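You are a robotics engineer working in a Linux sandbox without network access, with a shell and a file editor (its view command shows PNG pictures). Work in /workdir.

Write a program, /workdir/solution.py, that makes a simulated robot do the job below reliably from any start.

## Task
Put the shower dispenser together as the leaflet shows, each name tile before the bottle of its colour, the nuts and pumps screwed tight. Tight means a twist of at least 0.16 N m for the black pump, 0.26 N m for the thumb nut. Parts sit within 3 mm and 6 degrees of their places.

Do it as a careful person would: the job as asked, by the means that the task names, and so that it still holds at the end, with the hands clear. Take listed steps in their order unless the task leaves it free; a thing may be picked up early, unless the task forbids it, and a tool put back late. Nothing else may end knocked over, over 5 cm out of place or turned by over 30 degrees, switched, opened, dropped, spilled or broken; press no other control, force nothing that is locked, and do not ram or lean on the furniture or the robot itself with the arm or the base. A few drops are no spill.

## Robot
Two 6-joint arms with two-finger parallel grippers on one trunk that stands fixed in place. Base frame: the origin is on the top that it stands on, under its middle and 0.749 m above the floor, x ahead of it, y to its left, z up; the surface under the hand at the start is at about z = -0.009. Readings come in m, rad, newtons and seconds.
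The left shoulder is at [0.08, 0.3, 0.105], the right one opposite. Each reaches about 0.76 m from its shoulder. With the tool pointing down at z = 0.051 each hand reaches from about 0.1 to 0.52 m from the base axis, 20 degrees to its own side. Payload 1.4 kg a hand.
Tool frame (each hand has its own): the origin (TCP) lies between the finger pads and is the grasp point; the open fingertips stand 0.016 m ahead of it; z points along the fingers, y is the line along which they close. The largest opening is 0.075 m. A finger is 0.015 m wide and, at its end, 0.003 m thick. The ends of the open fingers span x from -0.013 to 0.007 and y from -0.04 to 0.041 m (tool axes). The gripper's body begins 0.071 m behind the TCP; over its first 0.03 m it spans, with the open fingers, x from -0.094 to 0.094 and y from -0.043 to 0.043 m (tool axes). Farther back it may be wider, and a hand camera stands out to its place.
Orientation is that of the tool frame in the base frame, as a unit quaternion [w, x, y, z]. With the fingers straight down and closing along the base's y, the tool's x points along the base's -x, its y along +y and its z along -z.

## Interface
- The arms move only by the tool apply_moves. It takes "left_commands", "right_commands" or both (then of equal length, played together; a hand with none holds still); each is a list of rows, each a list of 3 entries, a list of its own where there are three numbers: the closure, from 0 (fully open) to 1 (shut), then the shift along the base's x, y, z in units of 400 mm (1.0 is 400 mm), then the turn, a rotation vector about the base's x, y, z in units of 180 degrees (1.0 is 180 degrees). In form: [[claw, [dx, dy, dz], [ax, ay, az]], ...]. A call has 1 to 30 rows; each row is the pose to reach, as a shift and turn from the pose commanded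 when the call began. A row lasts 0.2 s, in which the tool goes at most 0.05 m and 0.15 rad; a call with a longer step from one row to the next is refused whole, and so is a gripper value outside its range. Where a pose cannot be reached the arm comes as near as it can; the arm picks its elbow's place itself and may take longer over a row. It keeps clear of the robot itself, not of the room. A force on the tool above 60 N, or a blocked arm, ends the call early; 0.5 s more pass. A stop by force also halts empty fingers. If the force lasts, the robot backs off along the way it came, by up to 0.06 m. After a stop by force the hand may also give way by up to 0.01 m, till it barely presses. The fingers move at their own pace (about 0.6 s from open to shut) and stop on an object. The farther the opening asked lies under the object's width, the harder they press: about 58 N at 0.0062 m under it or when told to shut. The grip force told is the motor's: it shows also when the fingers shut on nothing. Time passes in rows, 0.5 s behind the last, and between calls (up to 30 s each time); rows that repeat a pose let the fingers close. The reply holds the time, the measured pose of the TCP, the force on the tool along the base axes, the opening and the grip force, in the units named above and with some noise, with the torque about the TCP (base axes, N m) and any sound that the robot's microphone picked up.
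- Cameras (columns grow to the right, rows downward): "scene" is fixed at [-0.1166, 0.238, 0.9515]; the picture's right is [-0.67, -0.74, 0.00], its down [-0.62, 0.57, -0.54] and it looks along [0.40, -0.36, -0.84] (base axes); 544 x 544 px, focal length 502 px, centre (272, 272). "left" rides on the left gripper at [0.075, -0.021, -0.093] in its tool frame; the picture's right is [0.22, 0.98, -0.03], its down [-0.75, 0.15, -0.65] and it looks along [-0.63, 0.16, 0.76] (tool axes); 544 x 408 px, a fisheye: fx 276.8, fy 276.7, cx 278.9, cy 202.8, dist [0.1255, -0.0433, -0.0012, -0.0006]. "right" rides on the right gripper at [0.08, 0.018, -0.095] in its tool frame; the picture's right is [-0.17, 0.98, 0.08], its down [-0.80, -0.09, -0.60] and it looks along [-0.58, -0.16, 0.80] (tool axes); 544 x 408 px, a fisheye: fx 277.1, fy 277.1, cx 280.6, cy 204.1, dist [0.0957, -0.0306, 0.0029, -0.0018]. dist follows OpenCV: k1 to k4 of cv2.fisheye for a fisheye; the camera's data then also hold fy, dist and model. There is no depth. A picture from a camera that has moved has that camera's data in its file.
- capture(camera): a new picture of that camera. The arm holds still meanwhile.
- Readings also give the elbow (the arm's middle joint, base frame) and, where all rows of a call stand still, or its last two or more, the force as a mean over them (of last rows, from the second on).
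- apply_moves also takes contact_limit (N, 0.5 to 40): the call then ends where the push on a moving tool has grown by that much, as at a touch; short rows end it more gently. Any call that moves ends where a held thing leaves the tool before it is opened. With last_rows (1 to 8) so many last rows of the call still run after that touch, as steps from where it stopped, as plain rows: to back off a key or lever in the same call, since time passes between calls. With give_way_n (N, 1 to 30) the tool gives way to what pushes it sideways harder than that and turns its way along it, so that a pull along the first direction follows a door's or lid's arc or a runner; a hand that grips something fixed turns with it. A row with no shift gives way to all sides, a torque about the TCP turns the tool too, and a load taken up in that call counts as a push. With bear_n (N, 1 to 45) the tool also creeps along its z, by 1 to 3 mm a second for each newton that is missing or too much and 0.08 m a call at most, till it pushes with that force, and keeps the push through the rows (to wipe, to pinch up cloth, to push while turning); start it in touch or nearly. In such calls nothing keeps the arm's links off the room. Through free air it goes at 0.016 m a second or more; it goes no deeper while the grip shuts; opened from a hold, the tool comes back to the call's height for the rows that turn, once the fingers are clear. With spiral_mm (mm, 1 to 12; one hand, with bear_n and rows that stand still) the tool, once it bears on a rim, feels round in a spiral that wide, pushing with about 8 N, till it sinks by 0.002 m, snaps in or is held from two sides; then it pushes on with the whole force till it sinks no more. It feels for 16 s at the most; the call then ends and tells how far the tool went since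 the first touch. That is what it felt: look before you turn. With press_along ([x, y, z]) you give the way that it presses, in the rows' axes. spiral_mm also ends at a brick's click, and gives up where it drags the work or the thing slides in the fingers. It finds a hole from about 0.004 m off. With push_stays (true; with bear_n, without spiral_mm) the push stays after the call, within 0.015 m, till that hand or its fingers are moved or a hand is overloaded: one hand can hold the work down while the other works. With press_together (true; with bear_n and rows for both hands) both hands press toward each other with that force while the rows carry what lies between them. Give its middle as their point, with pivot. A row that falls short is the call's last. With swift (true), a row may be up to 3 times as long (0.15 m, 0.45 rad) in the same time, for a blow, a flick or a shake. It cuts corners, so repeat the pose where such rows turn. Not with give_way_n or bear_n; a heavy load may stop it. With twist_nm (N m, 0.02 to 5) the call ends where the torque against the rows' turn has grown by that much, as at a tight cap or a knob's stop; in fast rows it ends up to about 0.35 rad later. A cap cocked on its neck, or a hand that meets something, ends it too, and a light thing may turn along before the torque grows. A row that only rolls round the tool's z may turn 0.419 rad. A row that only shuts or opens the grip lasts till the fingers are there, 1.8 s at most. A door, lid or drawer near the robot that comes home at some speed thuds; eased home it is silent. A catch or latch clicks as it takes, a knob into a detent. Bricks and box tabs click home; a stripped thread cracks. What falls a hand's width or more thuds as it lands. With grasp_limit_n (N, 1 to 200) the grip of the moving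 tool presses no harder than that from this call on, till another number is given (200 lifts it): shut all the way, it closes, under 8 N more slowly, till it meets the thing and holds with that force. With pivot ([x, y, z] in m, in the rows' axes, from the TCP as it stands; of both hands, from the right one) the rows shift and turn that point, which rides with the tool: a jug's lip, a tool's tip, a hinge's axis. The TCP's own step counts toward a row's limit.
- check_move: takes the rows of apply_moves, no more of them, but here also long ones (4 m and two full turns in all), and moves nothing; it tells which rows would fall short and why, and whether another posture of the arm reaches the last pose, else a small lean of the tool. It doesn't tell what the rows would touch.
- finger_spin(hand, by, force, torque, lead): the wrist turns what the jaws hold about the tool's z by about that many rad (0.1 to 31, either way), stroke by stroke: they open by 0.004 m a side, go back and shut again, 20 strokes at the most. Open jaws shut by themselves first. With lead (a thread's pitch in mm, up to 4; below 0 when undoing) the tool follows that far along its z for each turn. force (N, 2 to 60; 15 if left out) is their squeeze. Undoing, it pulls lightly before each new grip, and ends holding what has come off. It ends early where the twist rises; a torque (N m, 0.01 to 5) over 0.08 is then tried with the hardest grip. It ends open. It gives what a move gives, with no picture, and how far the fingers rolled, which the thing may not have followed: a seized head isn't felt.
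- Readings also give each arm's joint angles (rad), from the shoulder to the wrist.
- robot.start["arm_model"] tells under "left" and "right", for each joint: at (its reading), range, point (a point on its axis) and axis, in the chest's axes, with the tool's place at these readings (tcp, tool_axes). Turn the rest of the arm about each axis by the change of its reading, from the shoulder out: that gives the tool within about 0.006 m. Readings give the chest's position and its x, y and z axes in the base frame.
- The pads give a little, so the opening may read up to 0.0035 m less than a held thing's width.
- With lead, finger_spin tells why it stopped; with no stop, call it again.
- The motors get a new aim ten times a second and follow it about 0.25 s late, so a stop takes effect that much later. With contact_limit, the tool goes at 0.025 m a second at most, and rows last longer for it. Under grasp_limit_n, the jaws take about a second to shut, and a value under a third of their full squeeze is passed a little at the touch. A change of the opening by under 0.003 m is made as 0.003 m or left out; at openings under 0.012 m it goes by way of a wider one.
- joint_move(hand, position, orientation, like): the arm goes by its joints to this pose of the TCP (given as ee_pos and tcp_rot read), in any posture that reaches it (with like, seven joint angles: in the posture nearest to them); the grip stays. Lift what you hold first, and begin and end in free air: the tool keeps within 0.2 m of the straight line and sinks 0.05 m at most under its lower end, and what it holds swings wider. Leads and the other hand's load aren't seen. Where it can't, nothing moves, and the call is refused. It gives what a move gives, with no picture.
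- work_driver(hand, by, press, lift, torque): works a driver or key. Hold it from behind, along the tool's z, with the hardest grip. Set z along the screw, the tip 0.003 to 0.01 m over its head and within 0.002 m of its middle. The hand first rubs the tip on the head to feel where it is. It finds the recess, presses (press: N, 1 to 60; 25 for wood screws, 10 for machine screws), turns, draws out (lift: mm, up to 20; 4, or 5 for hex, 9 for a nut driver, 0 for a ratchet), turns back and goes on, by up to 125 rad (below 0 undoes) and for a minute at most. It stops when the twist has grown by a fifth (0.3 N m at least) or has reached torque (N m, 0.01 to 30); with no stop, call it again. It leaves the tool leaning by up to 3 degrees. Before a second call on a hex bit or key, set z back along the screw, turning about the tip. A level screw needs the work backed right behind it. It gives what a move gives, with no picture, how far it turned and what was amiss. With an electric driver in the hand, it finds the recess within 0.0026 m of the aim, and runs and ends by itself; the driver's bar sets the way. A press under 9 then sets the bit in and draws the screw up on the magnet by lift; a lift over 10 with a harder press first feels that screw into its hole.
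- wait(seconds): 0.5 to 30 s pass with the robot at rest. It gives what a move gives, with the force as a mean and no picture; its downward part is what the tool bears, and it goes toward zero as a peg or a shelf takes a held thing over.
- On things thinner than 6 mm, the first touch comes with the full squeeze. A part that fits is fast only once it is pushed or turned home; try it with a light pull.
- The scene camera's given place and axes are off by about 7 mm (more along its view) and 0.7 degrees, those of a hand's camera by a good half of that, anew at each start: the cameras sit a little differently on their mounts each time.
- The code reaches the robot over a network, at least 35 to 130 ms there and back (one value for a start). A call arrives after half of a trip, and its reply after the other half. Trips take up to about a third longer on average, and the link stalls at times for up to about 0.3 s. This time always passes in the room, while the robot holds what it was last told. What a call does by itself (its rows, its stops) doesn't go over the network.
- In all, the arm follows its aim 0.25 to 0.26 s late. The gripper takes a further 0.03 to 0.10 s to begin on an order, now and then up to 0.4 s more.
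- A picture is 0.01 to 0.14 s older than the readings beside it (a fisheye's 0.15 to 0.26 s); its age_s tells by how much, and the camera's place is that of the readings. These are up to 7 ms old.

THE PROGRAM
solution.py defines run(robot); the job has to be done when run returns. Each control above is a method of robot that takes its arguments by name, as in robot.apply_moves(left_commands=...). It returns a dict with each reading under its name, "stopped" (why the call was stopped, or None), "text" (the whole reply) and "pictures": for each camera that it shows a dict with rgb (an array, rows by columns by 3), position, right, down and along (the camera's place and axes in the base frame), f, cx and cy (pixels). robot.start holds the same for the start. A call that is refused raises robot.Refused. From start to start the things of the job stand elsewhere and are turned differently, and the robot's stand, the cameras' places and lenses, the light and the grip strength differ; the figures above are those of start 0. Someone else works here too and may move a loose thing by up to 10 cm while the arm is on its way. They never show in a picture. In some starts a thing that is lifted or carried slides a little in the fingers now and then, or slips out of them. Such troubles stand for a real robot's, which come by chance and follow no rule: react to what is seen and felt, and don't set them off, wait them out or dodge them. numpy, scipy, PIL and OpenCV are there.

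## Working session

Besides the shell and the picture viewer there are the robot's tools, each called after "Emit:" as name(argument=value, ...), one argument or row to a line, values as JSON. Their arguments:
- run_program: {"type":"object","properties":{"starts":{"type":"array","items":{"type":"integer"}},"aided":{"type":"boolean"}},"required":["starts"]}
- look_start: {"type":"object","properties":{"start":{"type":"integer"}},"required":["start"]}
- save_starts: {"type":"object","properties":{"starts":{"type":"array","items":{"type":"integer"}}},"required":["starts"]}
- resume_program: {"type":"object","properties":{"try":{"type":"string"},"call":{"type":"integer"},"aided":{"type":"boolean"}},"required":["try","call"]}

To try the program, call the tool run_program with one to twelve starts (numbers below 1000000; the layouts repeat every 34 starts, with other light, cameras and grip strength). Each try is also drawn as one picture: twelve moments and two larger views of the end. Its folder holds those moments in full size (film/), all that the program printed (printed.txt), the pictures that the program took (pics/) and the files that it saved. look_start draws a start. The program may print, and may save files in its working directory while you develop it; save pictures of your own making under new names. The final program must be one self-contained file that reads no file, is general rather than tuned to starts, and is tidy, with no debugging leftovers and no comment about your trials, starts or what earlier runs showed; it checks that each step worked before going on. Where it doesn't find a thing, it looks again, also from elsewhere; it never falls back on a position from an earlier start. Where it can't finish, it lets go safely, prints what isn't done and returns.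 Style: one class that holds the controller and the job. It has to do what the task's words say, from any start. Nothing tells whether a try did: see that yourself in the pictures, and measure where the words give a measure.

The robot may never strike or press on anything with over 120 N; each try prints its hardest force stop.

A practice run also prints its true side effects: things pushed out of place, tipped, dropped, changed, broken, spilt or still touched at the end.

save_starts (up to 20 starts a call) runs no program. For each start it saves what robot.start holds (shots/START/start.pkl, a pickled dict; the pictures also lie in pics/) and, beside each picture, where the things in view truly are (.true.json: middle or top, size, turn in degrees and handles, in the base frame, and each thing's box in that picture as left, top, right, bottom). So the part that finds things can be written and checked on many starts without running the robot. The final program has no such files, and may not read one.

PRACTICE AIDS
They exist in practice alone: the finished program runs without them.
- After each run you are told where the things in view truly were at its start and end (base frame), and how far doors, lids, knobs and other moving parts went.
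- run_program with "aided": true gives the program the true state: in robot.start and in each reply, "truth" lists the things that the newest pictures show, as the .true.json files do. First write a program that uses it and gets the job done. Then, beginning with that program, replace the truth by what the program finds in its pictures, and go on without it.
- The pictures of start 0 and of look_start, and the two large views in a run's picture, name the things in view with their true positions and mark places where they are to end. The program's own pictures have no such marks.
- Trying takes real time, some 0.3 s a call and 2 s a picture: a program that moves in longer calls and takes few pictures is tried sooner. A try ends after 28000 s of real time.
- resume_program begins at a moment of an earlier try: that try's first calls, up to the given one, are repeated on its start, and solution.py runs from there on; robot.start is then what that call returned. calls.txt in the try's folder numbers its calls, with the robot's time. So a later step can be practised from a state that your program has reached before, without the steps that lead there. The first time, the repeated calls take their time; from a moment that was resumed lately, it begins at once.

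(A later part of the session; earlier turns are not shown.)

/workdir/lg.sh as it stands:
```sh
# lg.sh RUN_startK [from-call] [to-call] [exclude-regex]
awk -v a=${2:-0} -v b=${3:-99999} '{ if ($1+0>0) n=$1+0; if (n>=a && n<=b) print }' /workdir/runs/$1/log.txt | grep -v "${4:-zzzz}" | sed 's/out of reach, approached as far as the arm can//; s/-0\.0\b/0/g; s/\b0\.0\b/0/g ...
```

Emit:
run_program(
  starts=[4,33,1,16],
  aided=true,
)

```text
start 4: the program ran to its end; ended at 2398 s after 1293 calls; force stops 0; side effects: none; picture: runs/037_start4/film.png
truly, at the start (base frame, m): orange bottle middle [0.485, 0.574, 0.059], turned 154.0 degrees; orange name tile middle [0.33, 0.611, 0.016], turned 77.0 degrees; cream bottle middle [0.13, 0.378, 0.059], turned -178.0 degrees; cream name tile middle [0.295, 0.465, 0.016], turned 77.0 degrees; teal bottle middle [0.144, 0.548, 0.059], turned -144.0 degrees; teal name tile middle [0.312, 0.538, 0.016], turned 77.0 degrees; locking bar middle [0.246, 0.223, 0.009], turned 85.0 degrees; black pump middle [0.215, 0.039, 0.005], turned 48.0 degrees; black pump middle [0.488, 0.278, 0.02], turned 43.0 degrees; black pump middle [0.254, -0.115, 0.005], turned -69.0 degrees; thumb nut middle [0.125, 0.049, 0.0], turned -155.0 degrees; thumb nut middle [0.517, 0.185, 0.0], turned -7.0 degrees; dispenser stand middle [0.344, 0.208, 0.058], turned -95.0 degrees; pump holder middle [0.402, -0.128, 0.043], turned -113.0 degrees; bar rest middle [0.246, 0.223, 0.0], turned -94.0 degrees; tile holder middle [0.312, 0.538, 0.001], turned -103.0 degrees
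truly, at the end (base frame, m): orange bottle middle [0.367, 0.282, 0.067], turned -4.0 degrees; orange name tile middle [0.311, 0.286, 0.026], turned 85.0 degrees; cream bottle middle [0.36, 0.207, 0.067], turned 176.0 degrees; cream name tile middle [0.304, 0.211, 0.026], turned 85.0 degrees; teal bottle middle [0.354, 0.132, 0.067], turned 85.0 degrees; teal name tile middle [0.298, 0.136, 0.026], turned 85.0 degrees; locking bar middle [0.361, 0.207, 0.11], turned -95.0 degrees; black pump middle [0.354, 0.211, 0.099], turned -128.0 degrees; black pump middle [0.364, 0.288, 0.099], turned -158.0 degrees; black pump middle [0.351, 0.139, 0.099], turned -161.0 degrees; thumb nut middle [0.349, 0.077, 0.126], turned 178.0 degrees; thumb nut middle [0.371, 0.337, 0.126], turned 156.0 degrees; dispenser stand middle [0.344, 0.208, 0.058], turned -95.0 degrees; bar rest middle [0.246, 0.223, 0.0], turned -94.0 degrees
The dispenser is assembled.

start 33: the program ran to its end; ended at 4023 s after 2193 calls; force stops 0; side effects: none; picture: runs/037_start33/film.png
truly, at the start (base frame, m): orange bottle middle [0.462, 0.389, 0.061], turned -168.0 degrees; orange name tile middle [0.293, 0.299, 0.016], turned 68.0 degrees; cream bottle middle [0.441, 0.226, 0.061], turned 138.0 degrees; cream name tile middle [0.352, 0.441, 0.016], turned 68.0 degrees; teal bottle middle [0.173, 0.326, 0.061], turned -163.0 degrees; teal name tile middle [0.322, 0.37, 0.016], turned 68.0 degrees; locking bar middle [0.174, 0.07, 0.01], turned 86.0 degrees; black pump middle [0.149, -0.111, 0.009], turned -47.0 degrees; black pump middle [0.456, -0.225, 0.005], turned -123.0 degrees; black pump middle [0.2, -0.326, 0.005], turned 11.0 degrees; thumb nut middle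 [0.205, -0.174, 0.001], turned 151.0 degrees; pump holder middle [0.324, -0.311, 0.044], turned -75.0 degrees; tile holder middle [0.322, 0.37, 0.001], turned -112.0 degrees; dispenser stand middle [0.327, 0.033, 0.06], turned -93.0 degrees; bar rest middle [0.176, 0.073, 0.0], turned -91.0 degrees; leaflet middle [0.631, 0.027, 0.133], turned -93.0 degrees
truly, at the end (base frame, m): orange bottle middle [0.354, 0.109, 0.069], turned 80.0 degrees; orange name tile middle [0.298, 0.121, 0.027], turned 78.0 degrees; cream bottle middle [0.339, 0.033, 0.069], turned 169.0 degrees; cream name tile middle [0.283, 0.044, 0.027], turned 79.0 degrees; teal bottle middle [0.324, -0.042, 0.069], turned -10.0 degrees; teal name tile middle [0.268, -0.03, 0.027], turned -102.0 degrees; locking bar middle [0.338, 0.034, 0.113], turned 79.0 degrees; black pump middle [0.352, 0.116, 0.102], turned -164.0 degrees; black pump middle [0.32, -0.036, 0.102], turned -144.0 degrees; black pump middle [0.333, 0.038, 0.102], turned -133.0 degrees; thumb nut middle [0.366, 0.164, 0.129], turned -64.0 degrees; thumb nut middle [0.313, -0.098, 0.129], turned 161.0 degrees; pump holder middle [0.324, -0.311, 0.044], turned -75.0 degrees; tile holder middle [0.322, 0.37, 0.001], turned -112.0 degrees
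Mishap: something keeps the fingers from the pump
Mishap: something keeps the fingers from the pump
Mishap: the pump does not sit in its place
Mishap: the tile does not go in
Mishap: the tile does not go in
Not done: 1 x pump

start 1: the program ran to its end; ended at 3254 s after 1623 calls; force stops 0; side effects: dsp stand tipped; picture: runs/037_start1/film.png
truly, at the start (base frame, m): orange bottle middle [0.548, 0.301, 0.058], turned 127.0 degrees; orange name tile middle [0.304, 0.329, 0.014], turned 58.0 degrees; cream bottle middle [0.407, -0.017, 0.058], turned 25.0 degrees; cream name tile middle [0.264, 0.264, 0.014], turned 58.0 degrees; teal bottle middle [0.153, 0.199, 0.058], turned 147.0 degrees; teal name tile middle [0.345, 0.393, 0.014], turned 58.0 degrees; locking bar middle [0.145, -0.005, 0.008], turned 84.0 degrees; black pump middle [0.293, -0.344, 0.013], turned -178.0 degrees; black pump middle [0.34, -0.464, 0.013], turned -91.0 degrees; black pump middle [0.187, -0.368, 0.018], turned -75.0 degrees; thumb nut middle [0.152, -0.327, -0.002], turned 18.0 degrees; thumb nut middle [0.539, -0.293, -0.002], turned -42.0 degrees; pump holder middle [0.295, -0.285, 0.041], turned -57.0 degrees; tile holder middle [0.304, 0.329, -0.001], turned -122.0 degrees; dispenser stand middle [0.281, 0.005, 0.057], turned -96.0 degrees; leaflet middle [0.616, -0.016, 0.116], turned -91.0 degrees
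truly, at the end (base frame, m): orange bottle middle [0.29, 0.043, 0.022], turned -116.0 degrees; orange name tile middle [0.366, -0.493, 0.008], turned 75.0 degrees; cream bottle middle [0.358, 0.01, 0.022], turned -116.0 degrees; cream name tile middle [0.264, 0.265, 0.014], turned 58.0 degrees; teal bottle middle [0.427, -0.024, 0.022], turned -116.0 degrees; teal name tile middle [0.256, 0.497, 0.008], turned -177.0 degrees; locking bar middle [0.378, 0.05, 0.012], turned 154.0 degrees; black pump middle [0.292, -0.384, 0.011], turned -158.0 degrees; black pump middle [0.378, 0.036, 0.02], turned -44.0 degrees; black pump middle [0.286, 0.165, 0.003], turned 115.0 degrees; thumb nut middle [0.266, 0.12, 0.008], turned -34.0 degrees; thumb nut middle [0.502, 0.004, 0.008], turned 145.0 degrees; pump holder middle [0.278, -0.326, 0.041], turned -42.0 degrees; tile holder middle [0.305, 0.329, -0.001], turned -122.0 degrees
Mishap: the pump does not go in
Mishap: the stand is not where it was
Mishap: the stand is not where it was
Mishap: the stand is not where it was
Mishap: the stand is not where it was
Mishap: the stand is not where it was
Not done: 2 x pump, 3 x tile

start 16: the program ran to its end; ended at 3160 s after 1688 calls; force stops 0; side effects: none; picture: runs/037_start16/film.png
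truly, at the start (base frame, m): orange bottle middle [0.359, 0.56, 0.054], turned 99.0 degrees; orange name tile middle [0.147, 0.588, 0.014], turned -81.0 degrees; cream bottle middle [0.302, 0.501, 0.054], turned -19.0 degrees; cream name tile middle [0.158, 0.519, 0.014], turned -81.0 degrees; teal bottle middle [0.375, 0.399, 0.054], turned -2.0 degrees; teal name tile middle [0.169, 0.449, 0.014], turned 99.0 degrees; locking bar middle [0.166, 0.257, 0.008], turned 89.0 degrees; black pump middle [0.243, -0.074, 0.011], turned 165.0 degrees; black pump middle [0.367, -0.209, 0.012], turned 50.0 degrees; black pump middle [0.347, 0.04, 0.011], turned 55.0 degrees; thumb nut middle [0.049, 0.071, -0.001], turned 56.0 degrees; thumb nut middle [0.15, -0.173, -0.001], turned 77.0 degrees; dispenser stand middle [0.313, 0.189, 0.053], turned -73.0 degrees; pump holder middle [0.346, -0.09, 0.039], turned -84.0 degrees; leaflet middle [0.613, 0.187, 0.127], turned -86.0 degrees; bar rest middle [0.166, 0.257, -0.001], turned -91.0 degrees
truly, at the end (base frame, m): orange bottle middle [0.307, 0.261, 0.062], turned 15.0 degrees; orange name tile middle [0.256, 0.248, 0.023], turned -75.0 degrees; cream bottle middle [0.325, 0.193, 0.062], turned -74.0 degrees; cream name tile middle [0.274, 0.179, 0.023], turned 106.0 degrees; teal bottle middle [0.343, 0.124, 0.062], turned -74.0 degrees; teal name tile middle [0.292, 0.11, 0.023], turned -75.0 degrees; locking bar middle [0.324, 0.193, 0.102], turned -75.0 degrees; black pump middle [0.324, 0.199, 0.092], turned -171.0 degrees; black pump middle [0.342, 0.131, 0.092], turned -172.0 degrees; black pump middle [0.306, 0.268, 0.092], turned -173.0 degrees; thumb nut middle [0.477, 0.088, 0.004], turned 129.0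 degrees; thumb nut middle [0.151, -0.174, -0.001], turned 75.0 degrees; dispenser stand middle [0.31, 0.189, 0.053], turned -75.0 degrees; bar rest middle [0.166, 0.257, -0.001], turned -91.0 degrees
Mishap: stopped in row 7 (left hand): the held thing left the tool; the commanded pose is now the measured one
Mishap: the nut does not sit in its place
Mishap: the nut is out of reach
Mishap: the tile does not go in
Not done: 2 x nut
```

```bash
cd /workdir && for s in 4 33 1 16; do echo == $s; grep "TAKE\|PECK\|RETRY\|TIGHT\|MISHAP\|MOVED\|GIVEUP\|UNSEATED\|#\|END" runs/037_start$s/log.txt | sed 's/mouth //; s/-0\.0\b/0/g' | cut -c1-130 | awk '/PECK/ && $6==1 {next} {print}' | head -75; done
```

```text
== 4
132 t304 TAKE bottle left cost 1.6 lean -20 w47 [ 0.137  0.55  -0.   ] 
159 t350 PECK bottle 20.0 2 True
167 t365 TAKE bottle left cost 2.0 lean -20 w47 [ 0.479  0.577 -0.   ] 
197 t418 PECK bottle 20.0 2 True
205 t432 TAKE bottle left cost 4.7 lean -0 w47 [ 0.123  0.38  -0.   ] 
245 t498 PECK bottle 20.0 3 True
247 t501 RETRY bottle
270 t530 PECK bottle 20.0 2 True
285 t561 TAKE bar left cost 7.0 lean -0 w38 [0.241 0.225 0.012] 
302 t592 PECK bar 26.0 2 True
315 t608 PECK bar 16.0 2 True
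343 t672 TAKE nut left cost 3.7 lean -10 w26 [ 0.512  0.189 -0.   ] 
374 t718 PECK nut 3.4 2 True
402 t778 TAKE nut left cost 3.9 lean 20 w26 [ 0.1   -0.042 -0.001] 
432 t828 PECK nut 3.4 2 True
479 t933 TAKE pump right cost 4.0 lean -70 w31 [0.222 0.023 0.015] 
502 t975 PECK pump 93.4 2 True
632 t1132 PECK pump 8.5 16 False
632 t1132 RETRY pump
649 t1152 PECK pump 93.4 2 True
658 t1172 RETRY pump
671 t1187 PECK pump 93.4 2 True
709 t1240 PECK pump 8.5 4 True
814 t1460 TIGHT pump 1.88
814 t1460 TAKE pump left cost 4.2 lean -80 w31 [ 0.231 -0.113  0.016] 
846 t1520 PECK pump 93.4 2 True
867 t1555 PECK pump 8.5 2 True
970 t1785 TIGHT pump 1.88
970 t1785 TAKE pump left cost 17.7 lean 72 w4 [0.478 0.3   0.018] spot [ 0.191 -0.049]
996 t1840 TAKE pump left cost 4.4 lean -80 w31 [ 0.189 -0.045  0.019] 
1018 t1874 PECK pump 93.4 2 True
1041 t1913 PECK pump 8.5 2 True
1153 t2134 TIGHT pump 1.86
1171 t2170 TAKE tile left cost 3.0 lean -45 w46 [0.306 0.542 0.005] 
1204 t2226 PECK tile 12.0 2 True
1213 t2248 TAKE tile left cost 3.3 lean -45 w46 [0.29  0.468 0.005] 
1245 t2303 PECK tile 12.0 2 True
1254 t2326 TAKE tile left cost 11.3 lean -25 w46 [0.322 0.614 0.004] 
1283 t2371 PECK tile 12.0 2 True
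1293 t2398 END cpu 120 {}
== 33
140 t340 TAKE bottle left cost 1.6 lean -20 w49 [0.438 0.225 0.   ] 
155 t369 PECK bottle 20.5 2 True
163 t384 TAKE bottle left cost 1.7 lean -20 w49 [ 0.459  0.389 -0.   ] 
182 t420 PECK bottle 20.5 2 True
190 t433 TAKE bottle left cost 9.2 lean 45 w49 [0.169 0.325 0.001] spot [ 0.435 -0.032]
210 t486 TAKE bottle right cost 1.8 lean -20 w49 [ 0.435 -0.032 -0.   ] 
227 t519 PECK bottle 20.5 2 True
241 t545 TAKE bar left cost 6.7 lean -20 w39 [0.17  0.07  0.014] 
258 t576 PECK bar 26.7 2 True
271 t594 PECK bar 16.4 2 True
291 t636 TAKE nut right cost 3.5 lean -10 w27 [ 0.199 -0.174 -0.   ] 
318 t685 PECK nut 3.5 2 True
343 t746 TAKE nut left cost 4.7 lean -40 w27 [ 0.03  -0.153  0.   ] 
   #348 apply_moves left hand out of reach, approached as far as the arm can: row 4 (row 4: the arm would meet the robot's body; s
   #350 apply_moves left hand out of reach, approached as far as the arm can: row 1 (row 1: the arm would meet the robot's body; s
   #352 apply_moves left hand out of reach, approached as far as the arm can: row 1 (row 1: the arm would meet the robot's body; s
   #354 apply_moves left hand out of reach, approached as far as the arm can: row 1 (row 1: the arm would meet the robot's body; s
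   #356 apply_moves left hand out of reach, approached as far as the arm can: row 1 (row 1: the arm would meet the robot's body; s
   #358 apply_moves left hand out of reach, approached as far as the arm can: row 1 (row 1: the arm would meet the robot's body; s
386 t808 PECK nut 3.5 2 True
440 t940 TAKE pump right cost 3.8 lean -70 w32 [ 0.192 -0.347  0.017] 
464 t988 PECK pump 95.9 2 True
483 t1022 PECK pump 8.7 2 True
587 t1270 TIGHT pump 1.83
587 t1270 TAKE pump right cost 5.4 lean 72 w32 [ 0.144 -0.147  0.016] 
622 t1341 PECK pump 95.9 2 True
660 t1406 PECK pump 8.7 3 True
701 t1488 MISHAP pump something keeps the fingers from the pump @ advance screw stroke take
747 t1589 MISHAP pump something keeps the fingers from the pump @ advance screw stroke take
825 t1745 TIGHT pump 1.81
825 t1745 TAKE pump left cost 7.9 lean 48 w32 [ 0.438 -0.209  0.016] 
852 t1799 PECK pump 95.9 2 True
869 t1829 PECK pump 8.7 2 True
   MOVED dispenser stand (0.33, 0.036, 0.06) [0.326, 0.035, 0.06] call 896
   #898 apply_moves right hand out of reach, approached as far as the arm can: row 2 (row 2: joint 4 at its end (1 is at the shoul
   MOVED dispenser stand (0.327, 0.035, 0.06) [0.322, 0.037, 0.06] call 975
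986 t2079 UNSEATED black pump (-5 -5) foot 41 yaw -42 tilt 0 want foot 41
986 t2079 MISHAP pump the pump does not sit in its place @ advance screw confirm
986 t2079 GIVEUP pump
1005 t2121 TAKE tile left cost 3.0 lean -45 w47 [0.319 0.369 0.007] 
1151 t2345 PECK tile 12.3 8 False
1151 t2345 RETRY tile
1189 t2397 PECK tile 12.3 3 True
1190 t2399 RETRY tile
1319 t2586 PECK tile 12.3 8 False
1319 t2586 RETRY tile
1320 t2588 MISHAP tile the tile does not go in @ advance fit
1343 t2643 TAKE tile left cost 2.9 lean -45 w47 [0.349 0.44  0.003] 
1486 t2868 PECK tile 12.3 8 False
1486 t2868 RETRY tile
1584 t3011 PECK tile 12.3 7 True
1594 t3037 TAKE tile left cost 5.8 lean -45 w47 [0.343 0.234 0.   ] 
1738 t3260 PECK tile 12.3 8 False
1738 t3260 RETRY tile
1864 t3441 PECK tile 12.3 8 False
1864 t3441 RETRY tile
1990 t3624 PECK tile 12.3 8 False
1990 t3624 RETRY tile
1990 t3624 MISHAP tile the tile does not go in @ advance fit
2027 t3715 TAKE tile left cost 6.9 lean -15 w47 [0.29  0.298 0.006] spot [0.455 0.477]
2050 t3760 TAKE tile left cost 2.6 lean -45 w47 [ 0.455  0.476 -0.001] 
2135 t3890 PECK tile 12.3 7 True
2143 t3913 TAKE tile right cost 39.7 lean 85 w47 [ 0.454 -0.166  0.002] spot [ 0.441 -0.199]
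2163 t3961 TAKE tile right cost 18.0 lean -60 w47 [ 0.442 -0.201  0.003] 
2183 t3998 PECK tile 12.3 2 True
2193 t4023 END cpu 176 {'pump': np.int64(1)}
== 1
136 t346 TAKE bottle right cost 1.6 lean -20 w48 [ 0.397 -0.014  0.002] 
163 t394 PECK bottle 20.2 2 True
171 t409 TAKE bottle left cost 1.8 lean -20 w48 [0.541 0.302 0.   ] 
197 t456 PECK bottle 20.2 2 True
205 t470 TAKE bottle right cost 3.3 lean 30 w48 [0.145 0.201 0.001] 
229 t525 PECK bottle 20.2 2 True
243 t550 TAKE bar left cost 6.4 lean -10 w38 [ 0.139 -0.003  0.014] 
261 t585 PECK bar 26.3 2 True
270 t598 PECK bar 16.2 2 True
291 t646 TAKE nut right cost 3.4 lean -10 w26 [ 0.533 -0.29  -0.   ] 
320 t699 PECK nut 3.4 2 True
367 t810 TAKE nut right cost 19.7 lean 10 w26 [ 0.147 -0.325  0.   ] spot [0.142 0.009]
394 t863 TAKE nut left cost 2.5 lean -10 w26 [0.144 0.01  0.004] 
442 t936 PECK nut 3.4 4 True
470 t996 TAKE pump right cost 9.9 lean -115 w31 [ 0.354 -0.466  0.015] spot [ 0.395 -0.028]
487 t1040 TAKE pump left cost 4.7 lean 60 w31 [ 0.389 -0.027  0.018] 
511 t1087 PECK pump 94.5 2 True
528 t1118 PECK pump 8.6 2 True
611 t1327 TIGHT pump 1.71
611 t1327 TAKE pump right cost 14.2 lean -100 w4 [ 0.2   -0.37   0.019] spot [0.142 0.01 ]
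637 t1393 TAKE pump left cost 4.1 lean 60 w31 [0.141 0.016 0.024] 
668 t1454 PECK pump 94.5 2 True
782 t1630 PECK pump 8.6 8 False
782 t1630 RETRY pump
796 t1648 PECK pump 94.5 2 True
917 t1839 PECK pump 8.6 8 False
917 t1839 RETRY pump
939 t1867 PECK pump 94.5 3 True
1064 t2066 PECK pump 8.6 8 False
1064 t2066 RETRY pump
1065 t2067 MISHAP pump the pump does not go in @ advance fit
   MOVED dispenser stand (0.281, 0.006, 0.057) [0.383, -0.007, 0.063] call 1067
   MOVED dispenser stand (0.383, -0.007, 0.063) [0.369, 0.053, 0.047] call 1068
   MOVED dispenser stand (0.369, 0.053, 0.047) [0.34, 0.053, 0.04] call 1069
1178 t2305 TAKE pump left cost 6.0 lean 72 w31 [0.438 0.074 0.018] 
   MOVED dispenser stand (0.34, 0.056, 0.038) [0.337, 0.053, 0.043] call 1192
   MOVED dispenser stand (0.337, 0.053, 0.043) [0.172, -0.169, 0.133] call 1193
   MOVED pump holder (0.295, -0.285, 0.041) [0.278, -0.325, 0.041] call 1193
   MOVED bar rest (0.149, -0.004, -0.002) [0.055, -0.042, -0.002] call 1193
   MOVED dispenser stand (0.172, -0.169, 0.133) [0.169, -0.174, 0.139] call 1194
1198 t2352 MISHAP pump the stand is not where it was @ advance fit insert sight see_stand
   MOVED dispenser stand (0.169, -0.174, 0.138) [0.353, -0.005, 0.038] call 1201
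1299 t2562 TAKE pump left cost 4.2 lean -70 w31 [0.459 0.323 0.016] 
1319 t2601 MISHAP pump the stand is not where it was @ advance fit insert sight see_stand
1333 t2630 GIVEUP pump
1351 t2663 TAKE tile left cost 5.4 lean -15 w46 [0.297 0.33  0.006] 
1363 t2693 MISHAP tile the stand is not where it was @ advance fit insert sight see_stand
1465 t2904 TAKE tile left cost 5.4 lean -15 w46 [0.338 0.395 0.007] 
1480 t2938 MISHAP tile the stand is not where it was @ advance fit insert sight see_stand
1579 t3149 TAKE tile left cost 6.7 lean -25 w46 [0.475 0.208 0.004] spot [ 0.248 -0.101]
1602 t3199 TAKE tile right cost 2.9 lean -35 w46 [ 0.246 -0.102  0.   ] 
   MOVED dispenser stand (0.354, -0.004, 0.038) [0.356, 0.003, 0.038] call 1612
1616 t3232 MISHAP tile the stand is not where it was @ advance fit insert sight see_stand
1622 t3250 GIVEUP tile
1623 t3253 END cpu 180 {'pump': np.int64(2), 'tile': 3}
== 16
131 t330 TAKE bottle left cost 1.6 lean -20 w45 [0.374 0.401 0.   ] 
156 t372 PECK bottle 18.8 2 True
164 t388 TAKE bottle left cost 1.9 lean -10 w45 [0.358 0.561 0.001] 
218 t474 PECK bottle 18.8 4 True
226 t488 TAKE bottle left cost 2.1 lean -0 w45 [0.301 0.502 0.   ] 
249 t524 PECK bottle 18.8 2 True
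263 t553 TAKE bar left cost 8.9 lean 30 w36 [0.165 0.259 0.014] 
287 t598 PECK bar 24.4 2 True
300 t615 PECK bar 15.0 2 True
320 t651 TAKE nut left cost 4.0 lean -10 w24 [ 0.151 -0.171 -0.   ] 
   #331 apply_moves stopped in row 7 (left hand): the held thing left the tool; the commanded pose is now the measured one
332 t671 MISHAP nut stopped in row 7 (left hand): the held thing left the tool; the commanded pose is now the measured one @ advan
342 t695 TAKE nut left cost 6.2 lean 20 w24 [ 0.049  0.073 -0.001] 
370 t739 PECK nut 3.2 2 True
   #372 apply_moves heard: thud
383 t772 UNSEATED thumb nut (22 112) foot -5 yaw 202 tilt 90 want foot 119
383 t772 MISHAP nut the nut does not sit in its place @ advance fit confirm
422 t886 TAKE nut left cost inf lean -0 w24 [0.471 0.084 0.012] 
422 t886 MISHAP nut the nut is out of reach @ advance take
422 t886 GIVEUP nut
422 t886 TAKE pump left cost 4.4 lean 60 w29 [ 0.244 -0.052  0.017] 
444 t930 PECK pump 87.9 2 True
463 t963 PECK pump 8.0 2 True
578 t1198 TIGHT pump 1.99
578 t1198 TAKE pump right cost 10.9 lean -88 w29 [ 0.386 -0.21   0.017] 
602 t1247 PECK pump 87.9 2 True
618 t1276 PECK pump 8.0 2 True
740 t1535 TIGHT pump 1.99
740 t1535 TAKE pump right cost 21.5 lean 115 w4 [0.364 0.034 0.018] spot [ 0.277 -0.239]
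759 t1578 TAKE pump right cost 4.3 lean -80 w29 [ 0.279 -0.236  0.014] 
781 t1625 PECK pump 87.9 2 True
893 t1792 PECK pump 8.0 9 False
893 t1792 RETRY pump
906 t1807 PECK pump 87.9 2 True
928 t1853 PECK pump 8.0 2 True
   #1002 apply_moves left hand out of reach, approached as far as the arm can: row 6 (row 6: joint 4 at its end (1 is at the shoul
1064 t2150 TIGHT pump 2.00
1083 t2193 TAKE tile left cost 3.1 lean -35 w43 [0.157 0.519 0.006] 
1235 t2415 PECK tile 11.3 8 False
1235 t2415 RETRY tile
1361 t2595 PECK tile 11.3 8 False
1361 t2595 RETRY tile
1495 t2791 PECK tile 11.3 8 False
1495 t2791 RETRY tile
1495 t2791 MISHAP tile the tile does not go in @ advance fit
1517 t2851 TAKE tile left cost 3.2 lean 25 w43 [0.168 0.451 0.005] 
1573 t2942 PECK tile 11.3 4 True
1582 t2960 TAKE tile right cost 3.6 lean -35 w43 [ 0.218  0.001 -0.002] 
1610 t3013 PECK tile 11.3 2 True
1618 t3028 TAKE tile left cost 7.3 lean -25 w43 [0.147 0.59  0.005] 
1677 t3126 PECK tile 11.3 3 True
1688 t3160 END cpu 168 {'nut': 2}
```

```bash
cd /workdir && ./lg.sh 037_start33 1005 1200 "stand\|width" | head -70
```

```text
1005 t2121 refit3 tile 0.51 [-0.5 -0.2 1.8 | 0 0.1 0.4] true off 3 tilt 0/0
1005 t2121 refit3 tile 0.55 [-0.3 0.3 -0.4 | 0 0.1 -0.7] true off 3 tilt 0/0
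1005 t2121 TAKE tile left cost 3.0 lean -45 w47 [0.319 0.369 0.007] 
1009 t2130 refit1 tile 0.64 [-0.2 0.2 -1.1 | 0 0 -5.0] true off 4 tilt 0/0
1010 t2132 settle 1 [-1.1 -1.3 5.0 | -0.4 -1.0 5.3] -> [0.1 0.6 3.3 | 0.9 -2.3 2.3]
1015 t2140 settle 4 [-0.9 2.6 4.1 | 0.4 -0.7 0.3] -> [-0.2 0.6 -0.2 | -1.0 -0.4 -0.2]
1022 t2157 held 0.60 [-1.1 1.1 0.4 | -4.8 -0.6 -3.3]
1022 t2157 OVER kin 29.0 [-2.7 10.6 28.4 | 1.3 1.6 9.2] teal tile (-1 11) foot 44 yaw 190 tilt 2
1031 t2171 settle 9 [10.5 1.9 9.3 | 2.3 -1.2 9.2] -> [1.5 0 2.5 | 6.2 0.3 2.2]
1033 t2171 held 0.68 [0.3 -0.1 -0.3 | 0.4 1.4 -0.4]
1033 t2171 OVER kin 21.6 [0.5 2.4 21.5 | -2.4 4.7 2.4] teal tile (2 4) foot 35 yaw 183 tilt 5
1042 t2184 settle 9 [2.1 -0.3 5.7 | 5.6 1.6 2.4] -> [0.5 -1.0 4.0 | 5.8 1.6 2.4]
1048 t2193 held 0.66 [0.2 -0.4 -0.2 | 0.3 0.7 -1.5]
1048 t2193 OVER kin 27.4 [0 -3.8 26.9 | -0.7 -0.8 0.8] teal tile (1 -3) foot 43 yaw 180 tilt 1
1057 t2206 settle 9 [-4.3 1.2 11.1 | -0.1 1.0 0.8] -> [0.3 0 2.1 | 1.3 -0.7 1.4]
1063 t2214 held 0.72 [-0.3 0.2 0 | -1.1 0.8 0.8]
1063 t2214 OVER kin 25.9 [-0.1 -1.8 26.8 | 0 1.4 0.3] teal tile (2 -1) foot 42 yaw 180 tilt 3
1072 t2228 settle 9 [-1.2 1.1 11.0 | 1.9 -0.1 0.3] -> [-0.4 0.3 0.3 | 2.7 -1.4 2.5]
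1078 t2236 held 0.69 [0 -0.1 0.1 | -0.2 0.1 0.1]
1078 t2236 OVER kin 26.9 [-0.8 -1.8 26.3 | 0.4 0.2 0.2] teal tile (-0 -2) foot 42 yaw 179 tilt 3
1087 t2250 settle 9 [-2.5 2.5 10.6 | 0.7 -0.3 0.2] -> [0.5 0.1 2.3 | 1.2 -1.9 1.9]
1093 t2258 held 0.67 [0 -0.1 -0.1 | 0.3 0 -0.2]
1093 t2258 OVER kin 25.2 [-0.6 -1.6 25.1 | 0.5 -0.1 0] teal tile (1 -2) foot 41 yaw 179 tilt 3
1102 t2272 settle 9 [-1.7 0.6 9.3 | 0.3 -0.3 0] -> [0.9 0.3 2.1 | 0.6 -1.3 1.8]
1108 t2280 held 0.66 [0.2 -0.2 -0.1 | 0.5 -0.2 0]
1108 t2280 OVER kin 25.7 [0.4 -1.2 26.0 | 0.7 -0.5 -0.4] teal tile (1 -2) foot 42 yaw 179 tilt 3
1117 t2293 settle 9 [-0.7 1.4 10.2 | -0.1 -0.4 -0.4] -> [0.9 0.4 1.5 | -0.1 -0.8 1.6]
1123 t2301 held 0.65 [-0.3 0 0.2 | -0.4 -0.2 -0.2]
1123 t2301 OVER kin 25.0 [-0.2 -1.6 25.0 | 1.0 0 0.5] teal tile (1 -2) foot 40 yaw 180 tilt 3
1132 t2315 settle 9 [-3.0 1.1 9.2 | 0.4 -0.8 0.5] -> [2.4 1.5 2.5 | 1.8 -2.9 1.5]
1138 t2323 held 0.67 [0.2 0 -0.1 | 0.3 0 0.1]
1138 t2323 OVER kin 26.4 [-0.8 -1.2 26.4 | 0.4 -0.1 -0.1] teal tile (0 -1) foot 42 yaw 179 tilt 3
1147 t2337 settle 9 [-0.2 0.8 10.6 | 0.3 -0.2 -0.1] -> [0.3 0.4 0 | 1.0 -0.5 1.4]
1151 t2345 PECK tile mouth 12.3 8 False
1151 t2345 RETRY tile
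1155 t2350 held 0.79 [-0.2 0.1 0.5 | 1.5 0.4 0.7]
1155 t2350 OVER kin 25.8 [0.1 -0.7 25.9 | -0.1 -0.5 -1.3] teal tile (0 -1) foot 42 yaw 180 tilt 2
1157 t2354 settle 2 [-1.1 1.5 6.8 | 0.5 0.5 -1.3] -> [-0.2 -0.1 2.8 | -0.6 0.4 1.1]
1159 t2354 held 0.74 [0.2 0.1 -0.3 | 0.1 0.6 0.2]
1159 t2354 OVER kin 22.0 [0.8 0.6 21.5 | -0.3 -1.4 1.1] teal tile (1 1) foot 37 yaw 182 tilt 3
1168 t2368 settle 9 [0.2 -0.1 5.7 | -0.8 0.8 1.1] -> [0.3 0.2 0.9 | 0.3 -0.1 1.3]
1174 t2375 held 0.74 [-0.2 0 0.3 | 0.1 0.1 0.1]
1174 t2375 OVER kin 26.8 [1.7 -0.9 26.8 | 0.8 -0.5 0] teal tile (3 -1) foot 42 yaw 181 tilt 4
1183 t2389 settle 9 [-1.9 -1.0 11.0 | -0.1 -0.5 0] -> [-2.2 -1.4 1.4 | 1.9 -1.6 -0.3]
1189 t2397 held 0.61 [0 0 0.3 | 0.1 0.2 0.7]
1189 t2397 OVER kin 4.2 [-1.2 0.4 5.0 | 1.4 3.0 -0.5] teal tile (0 -1) foot 20 yaw 181 tilt 5
1189 t2397 PECK tile mouth 12.3 3 True
1190 t2399 RETRY tile
1195 t2406 held 0.74 [0.2 0 -0.6 | -0.4 0.5 -0.6]
1195 t2406 OVER kin 27.7 [-2.7 0.4 27.9 | 1.0 1.1 0.4] teal tile (-2 -0) foot 43 yaw 182 tilt 5
1199 t2413 settle 4 [0.5 3.9 8.7 | 1.9 -0.9 0.4] -> [0 -1.1 3.8 | 1.8 -1.7 0.7]
```

```bash
cd /workdir && ./lg.sh 037_start16 1083 1300 "stand\|width\|settle" | head -40; ./lg.sh 037_start16 320 384 "width" | head -60
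```

```text
1083 t2193 refit3 tile 0.64 [0.7 -0.9 -1.1 | 0 0 -1.6] true off 2 tilt 0/0
1083 t2193 refit3 tile 0.69 [0 0.2 -0.1 | 0.2 -0.1 0.9] true off 2 tilt 0/0
1083 t2193 TAKE tile left cost 3.1 lean -35 w43 [0.157 0.519 0.006] 
1086 t2200 refit1 tile 0.69 [-0.5 0.9 -0.5 | 0 0 0] true off 2 tilt 0/0
1111 t2242 held 0.73 [-0.4 1.1 0.3 | -1.6 0.2 -0.3]
1111 t2242 OVER kin 25.4 [-0.4 -1.6 24.5 | 0.3 0.6 0.3] cream tile (-0 -2) foot 39 yaw 1 tilt 1
1117 t2248 held 0.74 [-0.1 0.1 0.3 | -0.8 0.7 -0.4]
1117 t2248 OVER kin 21.8 [3.8 1.8 21.9 | 1.1 0.5 1.8] cream tile (4 0) foot 37 yaw 2 tilt 1
1132 t2269 held 0.73 [0.3 0 -0.3 | -0.4 -0.1 -0.3]
1132 t2269 OVER kin 26.5 [1.9 -0.2 26.8 | 1.0 -0.6 0.3] cream tile (2 -1) foot 42 yaw 0 tilt 1
1147 t2290 held 0.78 [0.1 0 0 | -0.6 0.8 -0.2]
1147 t2290 OVER kin 23.6 [0.4 -0.5 23.6 | -0.1 -0.2 0] cream tile (1 -1) foot 38 yaw -1 tilt 0
1162 t2311 held 0.77 [0.2 0 -0.2 | -0.2 0.3 0]
1162 t2311 OVER kin 24.1 [1.5 0 24.2 | 0.6 -0.4 -0.6] cream tile (2 -1) foot 39 yaw -2 tilt 1
1177 t2332 held 0.75 [0 0 0.1 | 0.1 0.2 0.1]
1177 t2332 OVER kin 25.1 [2.5 0.3 24.6 | 0.8 -0.7 -0.8] cream tile (2 -0) foot 39 yaw -2 tilt 2
1192 t2352 held 0.77 [0.1 0 0 | 0.1 0.2 -0.1]
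1192 t2352 OVER kin 23.7 [2.6 0 23.9 | 0.8 -0.9 -0.6] cream tile (3 -1) foot 39 yaw -2 tilt 2
1207 t2373 held 0.74 [0 0 0 | 0.1 0.2 0.1]
1207 t2373 OVER kin 24.5 [2.3 0.2 24.9 | 0.7 -1.0 -0.5] cream tile (2 -1) foot 39 yaw -1 tilt 2
1222 t2394 held 0.75 [0.2 0 -0.2 | -0.2 0.1 -0.2]
1222 t2394 OVER kin 25.0 [2.3 -0.7 25.3 | 0.9 -0.8 -0.1] cream tile (2 -1) foot 40 yaw -2 tilt 2
1235 t2415 PECK tile mouth 11.3 8 False
1235 t2415 RETRY tile
1240 t2425 held 0.74 [0.1 -0.1 -0.2 | 1.3 0.5 1.1]
1240 t2425 OVER kin 25.7 [1.6 0.5 25.5 | 0.6 -0.8 -1.9] cream tile (1 0) foot 40 yaw -2 tilt 2
1243 t2426 held 0.75 [0 -0.1 -0.2 | -0.2 -0.3 -0.3]
1243 t2426 OVER kin 20.8 [3.6 1.0 20.7 | 0.7 -1.0 0] cream tile (3 1) foot 35 yaw 0 tilt 2
1258 t2448 held 0.76 [0.1 0 0 | 0.3 0.6 0.4]
1258 t2448 OVER kin 25.7 [1.7 0 25.5 | 0.4 -1.0 -0.7] cream tile (2 -0) foot 40 yaw 0 tilt 2
1273 t2469 held 0.74 [0.1 0 -0.1 | 0.2 0 0]
1273 t2469 OVER kin 23.6 [2.8 -0.5 23.7 | 1.0 -1.0 -0.6] cream tile (3 -1) foot 38 yaw 0 tilt 2
1288 t2490 held 0.74 [0 0 0 | 0.5 0.4 0.2]
1288 t2490 OVER kin 25.0 [1.2 0.1 25.0 | 0.3 -0.9 -0.7] cream tile (1 -1) foot 40 yaw 0 tilt 1
320 t651 refit3 nut 0.60 [0.2 0.6 -0.9 | 0 0 -0.9] true off 2 tilt 0/0
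320 t651 refit3 nut 0.58 [-0.1 -0.1 0 | 0 0 0.4] true off 2 tilt 0/0
320 t651 TAKE nut left cost 4.0 lean -10 w24 [ 0.151 -0.171 -0.   ] 
323 t658 refit1 nut 0.76 [-0.8 -0.2 -0.4 | 0 0 0] true off 2 tilt 0/0
327 t663 settle 4 [-2.7 -3.7 3.0 | -0.7 0.4 0] -> [-0.3 -0.2 -0.2 | 0.2 -0.4 -0.4]
329 t667 settle 1 [1.7 0.4 1.7 | 0 -0.2 0.1] -> [-0.6 0 1.9 | -0.2 0.6 0]
   #331 apply_moves stopped in row 7 (left hand): the held thing left the tool; the commanded pose is now the measured one
332 t671 MISHAP nut stopped in row 7 (left hand): the held thing left the tool; the commanded pose is now the measured one @ advance glide follow send
342 t695 stand4 0.68 n1619 [-0.1 0.1 0 | -0.1 0.2 -0.1] z 0.1
342 t695 TAKE nut left cost 6.2 lean 20 w24 [ 0.049  0.073 -0.001] 
345 t700 refit1 nut 0.49 [-0.4 -0.5 0.2 | 0 0 0] true off 2 tilt 0/0
345 t700 settle 0 [0.3 -0.2 1.9 | 0 -0.1 -0.1] -> [0.3 -0.2 1.9 | 0 -0.1 -0.1]
346 t703 settle 0 [-0.5 0.6 1.6 | 0 -0.1 -0.4] -> [-0.5 0.6 1.6 | 0 -0.1 -0.4]
354 t721 stand1 0.65 n364 [0.7 -0.4 0.6 | 0.2 -0.3 0.2] z 0.7
354 t721 stand1 0.68 n217 [-0.2 -0.2 -0.5 | 0.1 0.3 0.2] z 0.2
354 t721 held 0.70 [-1.4 0.6 1.1 | -0.2 -1.4 -0.1]
354 t721 OVER kin 16.9 [-0.5 -1.2 14.9 | -1.6 -1.0 0.1] thumb nut (-2 0) foot 137 yaw -15 tilt 1
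355 t723 settle 1 [-1.1 0 4.9 | -0.5 2.0 0.1] -> [-0.7 -0.6 1.8 | 0.1 2.4 -0.6]
357 t723 stand1 0.66 n370 [-0.4 -0.1 -0.1 | -0.1 0 0] z 0.7
357 t723 stand1 0.68 n235 [0.2 -0.1 -0.2 | 0.2 0.2 0.1] z 0.4
357 t723 held 0.70 [-0.7 0.1 0.5 | -0.1 -0.9 0]
357 t723 OVER kin 11.8 [0.3 -1.2 11.0 | -2.7 -0.5 -0.7] thumb nut (-1 0) foot 133 yaw -16 tilt 0
366 t735 settle 9 [-1.0 -0.8 4.3 | -0.8 2.8 -0.7] -> [0 -0.1 -0.5 | 0 3.0 -0.3]
370 t739 stand1 0.63 n368 [-0.1 0 -0.4 | 0 0.1 0] z 0.3
370 t739 stand1 0.68 n221 [0.3 -0.1 0.6 | 0.2 0.1 0.1] z 0.9
370 t739 held 0.70 [-0.6 0.1 0.5 | -0.1 -0.8 0]
370 t739 OVER kin -0.3 [-0.1 1.1 -0.6 | -3.1 0.9 -0.2] thumb nut (-1 3) foot 122 yaw -15 tilt 2
370 t739 PECK nut mouth 3.2 2 True
   #372 apply_moves heard: thud
379 t764 stand2 0.73 n755 [-1.0 0.1 -0.2 | -0.1 0 -0.1] z 0.1
383 t772 stand4 0.68 n1027 [-0.1 -0.1 -0.1 | 0 0 0] z 0
383 t772 UNSEATED thumb nut (22 112) foot -5 yaw 202 tilt 90 want foot 119
383 t772 MISHAP nut the nut does not sit in its place @ advance fit confirm
```

```bash
cd /workdir && ./lg.sh 037_start16 1086 1240 "stand\|width\|held\|OVER" | head -20; cat dev/t_pulse.py; cd dev; python t_pulse.py 037_start16 1132 1162
```

```text
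1086 t2200 refit1 tile 0.69 [-0.5 0.9 -0.5 | 0 0 0] true off 2 tilt 0/0
1094 t2211 settle 8 [-1.6 -3.4 3.0 | -0.6 -0.5 -0.6] -> [-1.6 -1.1 0.2 | -0.8 -2.8 -0.8]
1104 t2226 settle 9 [0 2.2 4.2 | 0.6 -0.5 -0.7] -> [-2.2 -0.9 0.3 | -0.8 -4.2 -2.2]
1115 t2248 settle 4 [-3.5 2.0 6.4 | 2.0 1.2 0.3] -> [0.4 -1.6 3.7 | 1.9 -0.3 0.9]
1126 t2261 settle 9 [1.8 -2.2 7.2 | 1.4 -0.3 1.8] -> [-0.5 -1.8 1.6 | 4.9 -1.4 0.9]
1141 t2282 settle 9 [-0.8 -1.3 12.1 | 0.3 -0.5 0.4] -> [-0.2 -2.6 2.9 | 2.8 -2.3 0.2]
1156 t2303 settle 9 [-0.6 0.7 8.9 | 0.4 0.7 0.1] -> [-1.2 -2.6 0.3 | 3.3 -1.0 0]
1171 t2324 settle 9 [-1.2 -0.1 9.6 | 0.4 -0.1 -0.5] -> [-0.6 -2.9 2.8 | 2.9 -2.8 0.6]
1186 t2344 settle 9 [0.4 -2.2 9.9 | 0.2 -0.3 -0.7] -> [0 -1.6 3.0 | 1.5 -1.8 0.3]
1201 t2365 settle 9 [0.1 -0.5 9.2 | 0 -0.3 -0.6] -> [-0.6 -2.3 1.3 | 2.5 -1.4 -0.2]
1216 t2386 settle 9 [-1.1 -1.7 10.2 | -0.1 -0.3 -0.5] -> [-0.4 -1.8 1.2 | 3.5 -1.6 -0.1]
1231 t2407 settle 9 [0.2 -1.6 10.7 | 0.1 -0.4 -0.1] -> [-2.1 -2.8 0.4 | 2.8 -2.0 0.3]
1235 t2415 PECK tile mouth 11.3 8 False
1235 t2415 RETRY tile
from harness import *
def pulses(run):
    f=open('/workdir/runs/%s/pulses.pkl'%run,'rb');P=[]
    while 1:
        try: P.append(pickle.load(f))
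        except EOFError: return P
if __name__=='__main__':
    np.set_printoptions(precision=2,suppress=True,linewidth=200)
    for who,arm,kind,q0,push,aim,q1,sag,n in pulses(sys.argv[1]):
        if int(sys.argv[2])<=n<=int(sys.argv[3]): print(n,who[:3],'q',np.round(q0/DEG).astype(int),'want',(aim-q0)/DEG,'got',(q1-q0)/DEG,'push',(push-q0)/DEG)
    print(sag/DEG)
1133 set q [-47 -25 142  40 -32 -53] want [ 0.    3.52  0.   -1.16 -0.35  0.  ] got [-0.49  3.16  0.11 -1.39 -0.34 -0.11] push [ 0.    4.9   0.   -2.82 -1.42  0.  ]
1134 set q [-47 -22 142  38 -33 -53] want [ 0.    0.    0.3   0.   -0.59  0.  ] got [-0.4  -0.12  0.86 -0.   -0.8   0.  ] push [ 0.    0.    1.19  0.   -1.72  0.  ]
1135 set q [-48 -22 142  38 -34 -53] want [ 0.   -0.31  0.   -0.41 -0.35 -0.41] got [-0.34 -1.73  0.   -0.11 -0.29 -0.29] push [ 0.   -1.5   0.   -1.88 -1.31 -1.65]
1136 set q [-48 -24 142  38 -34 -53] want [ 0.44  1.4   0.   -0.33  0.   -0.15] got [ 0.    1.04 -0.   -0.58  0.    0.  ] push [ 1.67  3.    0.   -1.98  0.   -1.41]
1137 set q [-48 -23 142  38 -34 -53] want [ 0.    0.    0.32  0.   -0.45  0.  ] got [-0.34 -0.35  0.63 -0.   -0.51  0.  ] push [ 0.    0.    1.1   0.   -1.47  0.  ]
1138 set q [-48 -23 143  38 -34 -53] want [ 0.    0.28  0.    0.   -0.53 -1.2 ] got [-0.52  0.23 -0.   -0.   -0.57 -0.92] push [ 0.    2.05  0.    0.   -1.53 -2.72]
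1139 set q [-49 -23 143  38 -35 -54] want [ 0.    0.    0.    0.   -0.56 -0.36] got [-0.4  -0.52  0.    0.   -0.4  -0.23] push [ 0.    0.    0.    0.   -1.54 -2.01]
1140 set q [-49 -24 143  38 -35 -54] want [ 0.    0.89  0.    0.   -0.66 -0.24] got [-0.63  0.8  -0.   -0.   -1.03 -0.46] push [ 0.    2.74  0.    0.   -1.75 -1.94]
1141 set q [-50 -23 143  38 -36 -55] want [0.4  0.   0.   0.   0.   0.11] got [-0.06 -0.4   0.    0.   -0.    0.11] push [1.96 0.   0.   0.   0.   0.85]
1142 dip q [-50 -23 143  38 -36 -55] want [0.   2.89 0.   0.   0.   0.  ] got [-0.63  1.49  0.11 -0.01 -0.29  0.06] push [0.   3.96 0.   0.   0.   0.  ]
1143 dip q [-51 -22 143  38 -37 -55] want [0.   1.71 0.   0.   0.   0.  ] got [-0.69  0.11 -0.   -0.   -0.29 -0.06] push [0.   2.78 0.   0.   0.   0.  ]
1144 gli q [-51 -22 143  38 -37 -55] want [-0.05  0.82  1.67 -2.45 -0.02 -0.06] got [-1.03 -0.4   0.69 -0.74 -1.2  -0.11] push [-0.2   1.88  2.39 -3.73 -0.09 -0.33]
1145 gli q [-52 -22 144  37 -38 -55] want [ 6.56 -2.64 -1.85  1.95  6.83  3.2 ] got [ 6.16 -3.79 -1.48  1.85  6.58  3.38] push [ 7.66 -3.43 -3.22  3.19  7.84  3.94]
1148 set q [-46 -26 142  39 -32 -51] want [ 0.    2.52  0.   -1.03  0.   -0.35] got [-0.66  2.19 -0.   -0.3   0.   -0.52] push [ 0.    3.81  0.   -2.63  0.   -1.66]
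1149 set q [-47 -24 142  38 -32 -52] want [ 0.    0.53  0.   -0.58 -0.83 -0.36] got [-0.46  0.23  0.   -1.03 -0.86 -0.17] push [ 0.    2.03  0.   -2.61 -1.93 -1.57]
1150 set q [-47 -23 142  37 -32 -52] want [ 0.    0.    0.5   0.   -0.52  0.  ] got [-0.63 -0.23  0.69 -0.   -0.74  0.  ] push [ 0.    0.    1.43  0.   -1.6   0.  ]
1151 set q [-48 -24 143  37 -33 -52] want [ 0.    0.    0.    0.   -0.63 -0.82] got [-0.29 -0.52  0.    0.   -0.57 -0.8 ] push [ 0.    0.    0.    0.   -1.6  -2.19]
1152 set q [-48 -24 143  37 -34 -53] want [ 0.    0.74  0.    0.   -0.4   0.  ] got [-0.57  0.23 -0.    0.11 -0.51  0.  ] push [ 0.    2.42  0.    0.   -1.37  0.  ]
1153 set q [-49 -24 143  37 -34 -53] want [ 0.    0.71  0.    0.   -0.67 -0.61] got [-0.63  0.52 -0.   -0.   -0.51 -0.4 ] push [ 0.    2.7   0.    0.   -1.61 -1.98]
1154 set q [-49 -23 143  37 -35 -53] want [ 0.8   0.    0.    0.    0.   -0.25] got [ 0.32 -0.34  0.   -0.11  0.11 -0.52] push [ 2.16  0.    0.    0.    0.   -1.69]
1155 set q [-49 -24 143  37 -35 -54] want [ 0.    0.39  0.23  0.   -0.68  0.  ] got [-0.6  -0.17  0.17  0.11 -0.97  0.  ] push [ 0.    2.47  1.    0.   -1.72  0.  ]
1156 set q [-50 -24 143  37 -36 -54] want [ 0.    0.88  0.    0.   -0.5  -0.36] got [-0.63  1.09 -0.   -0.01 -0.51 -0.52] push [ 0.    3.01  0.    0.   -1.38 -1.66]
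1157 dip q [-50 -23 143  37 -36 -54] want [0.   2.16 0.   0.   0.   0.  ] got [-0.8   0.69 -0.   -0.12  0.   -0.06] push [0.   3.27 0.   0.   0.   0.  ]
1158 dip q [-51 -22 143  37 -36 -54] want [0.  1.7 0.  0.  0.  0. ] got [-0.57  0.11 -0.   -0.   -0.23  0.06] push [0.   2.81 0.   0.   0.   0.  ]
1159 gli q [-52 -22 143  37 -36 -54] want [-0.05  0.8   1.68 -2.45 -0.02 -0.06] got [-0.69 -0.52  0.8  -0.8  -0.8   0.  ] push [-0.2   1.91  2.42 -3.82 -0.09 -0.29]
1160 gli q [-52 -23 144  36 -37 -54] want [ 6.17 -3.03 -1.14  1.44  5.39  3.03] got [ 5.59 -4.08 -0.85  1.05  5.03  3.44] push [ 7.13 -3.9  -2.51  2.69  6.41  3.82]
[-0.    0.01  0.02  0.01  0.02 -0.  ]
```

```bash
cd /workdir && cat m.py; python m.py 2 1 '037_start16/o_1177*' '037_start33/o_1093*'
```

```text
import sys,glob,cv2
sys.path.insert(0,'/workdir/dev');from mont import mont
F=[f for a in sys.argv[3:] for f in sorted(glob.glob('/workdir/runs/'+a))]
mont([cv2.imread(f) for f in F],int(sys.argv[1]),'/workdir/v/a.jpg',[f.split('start')[1][:-4] for f in F],float(sys.argv[2]))
```

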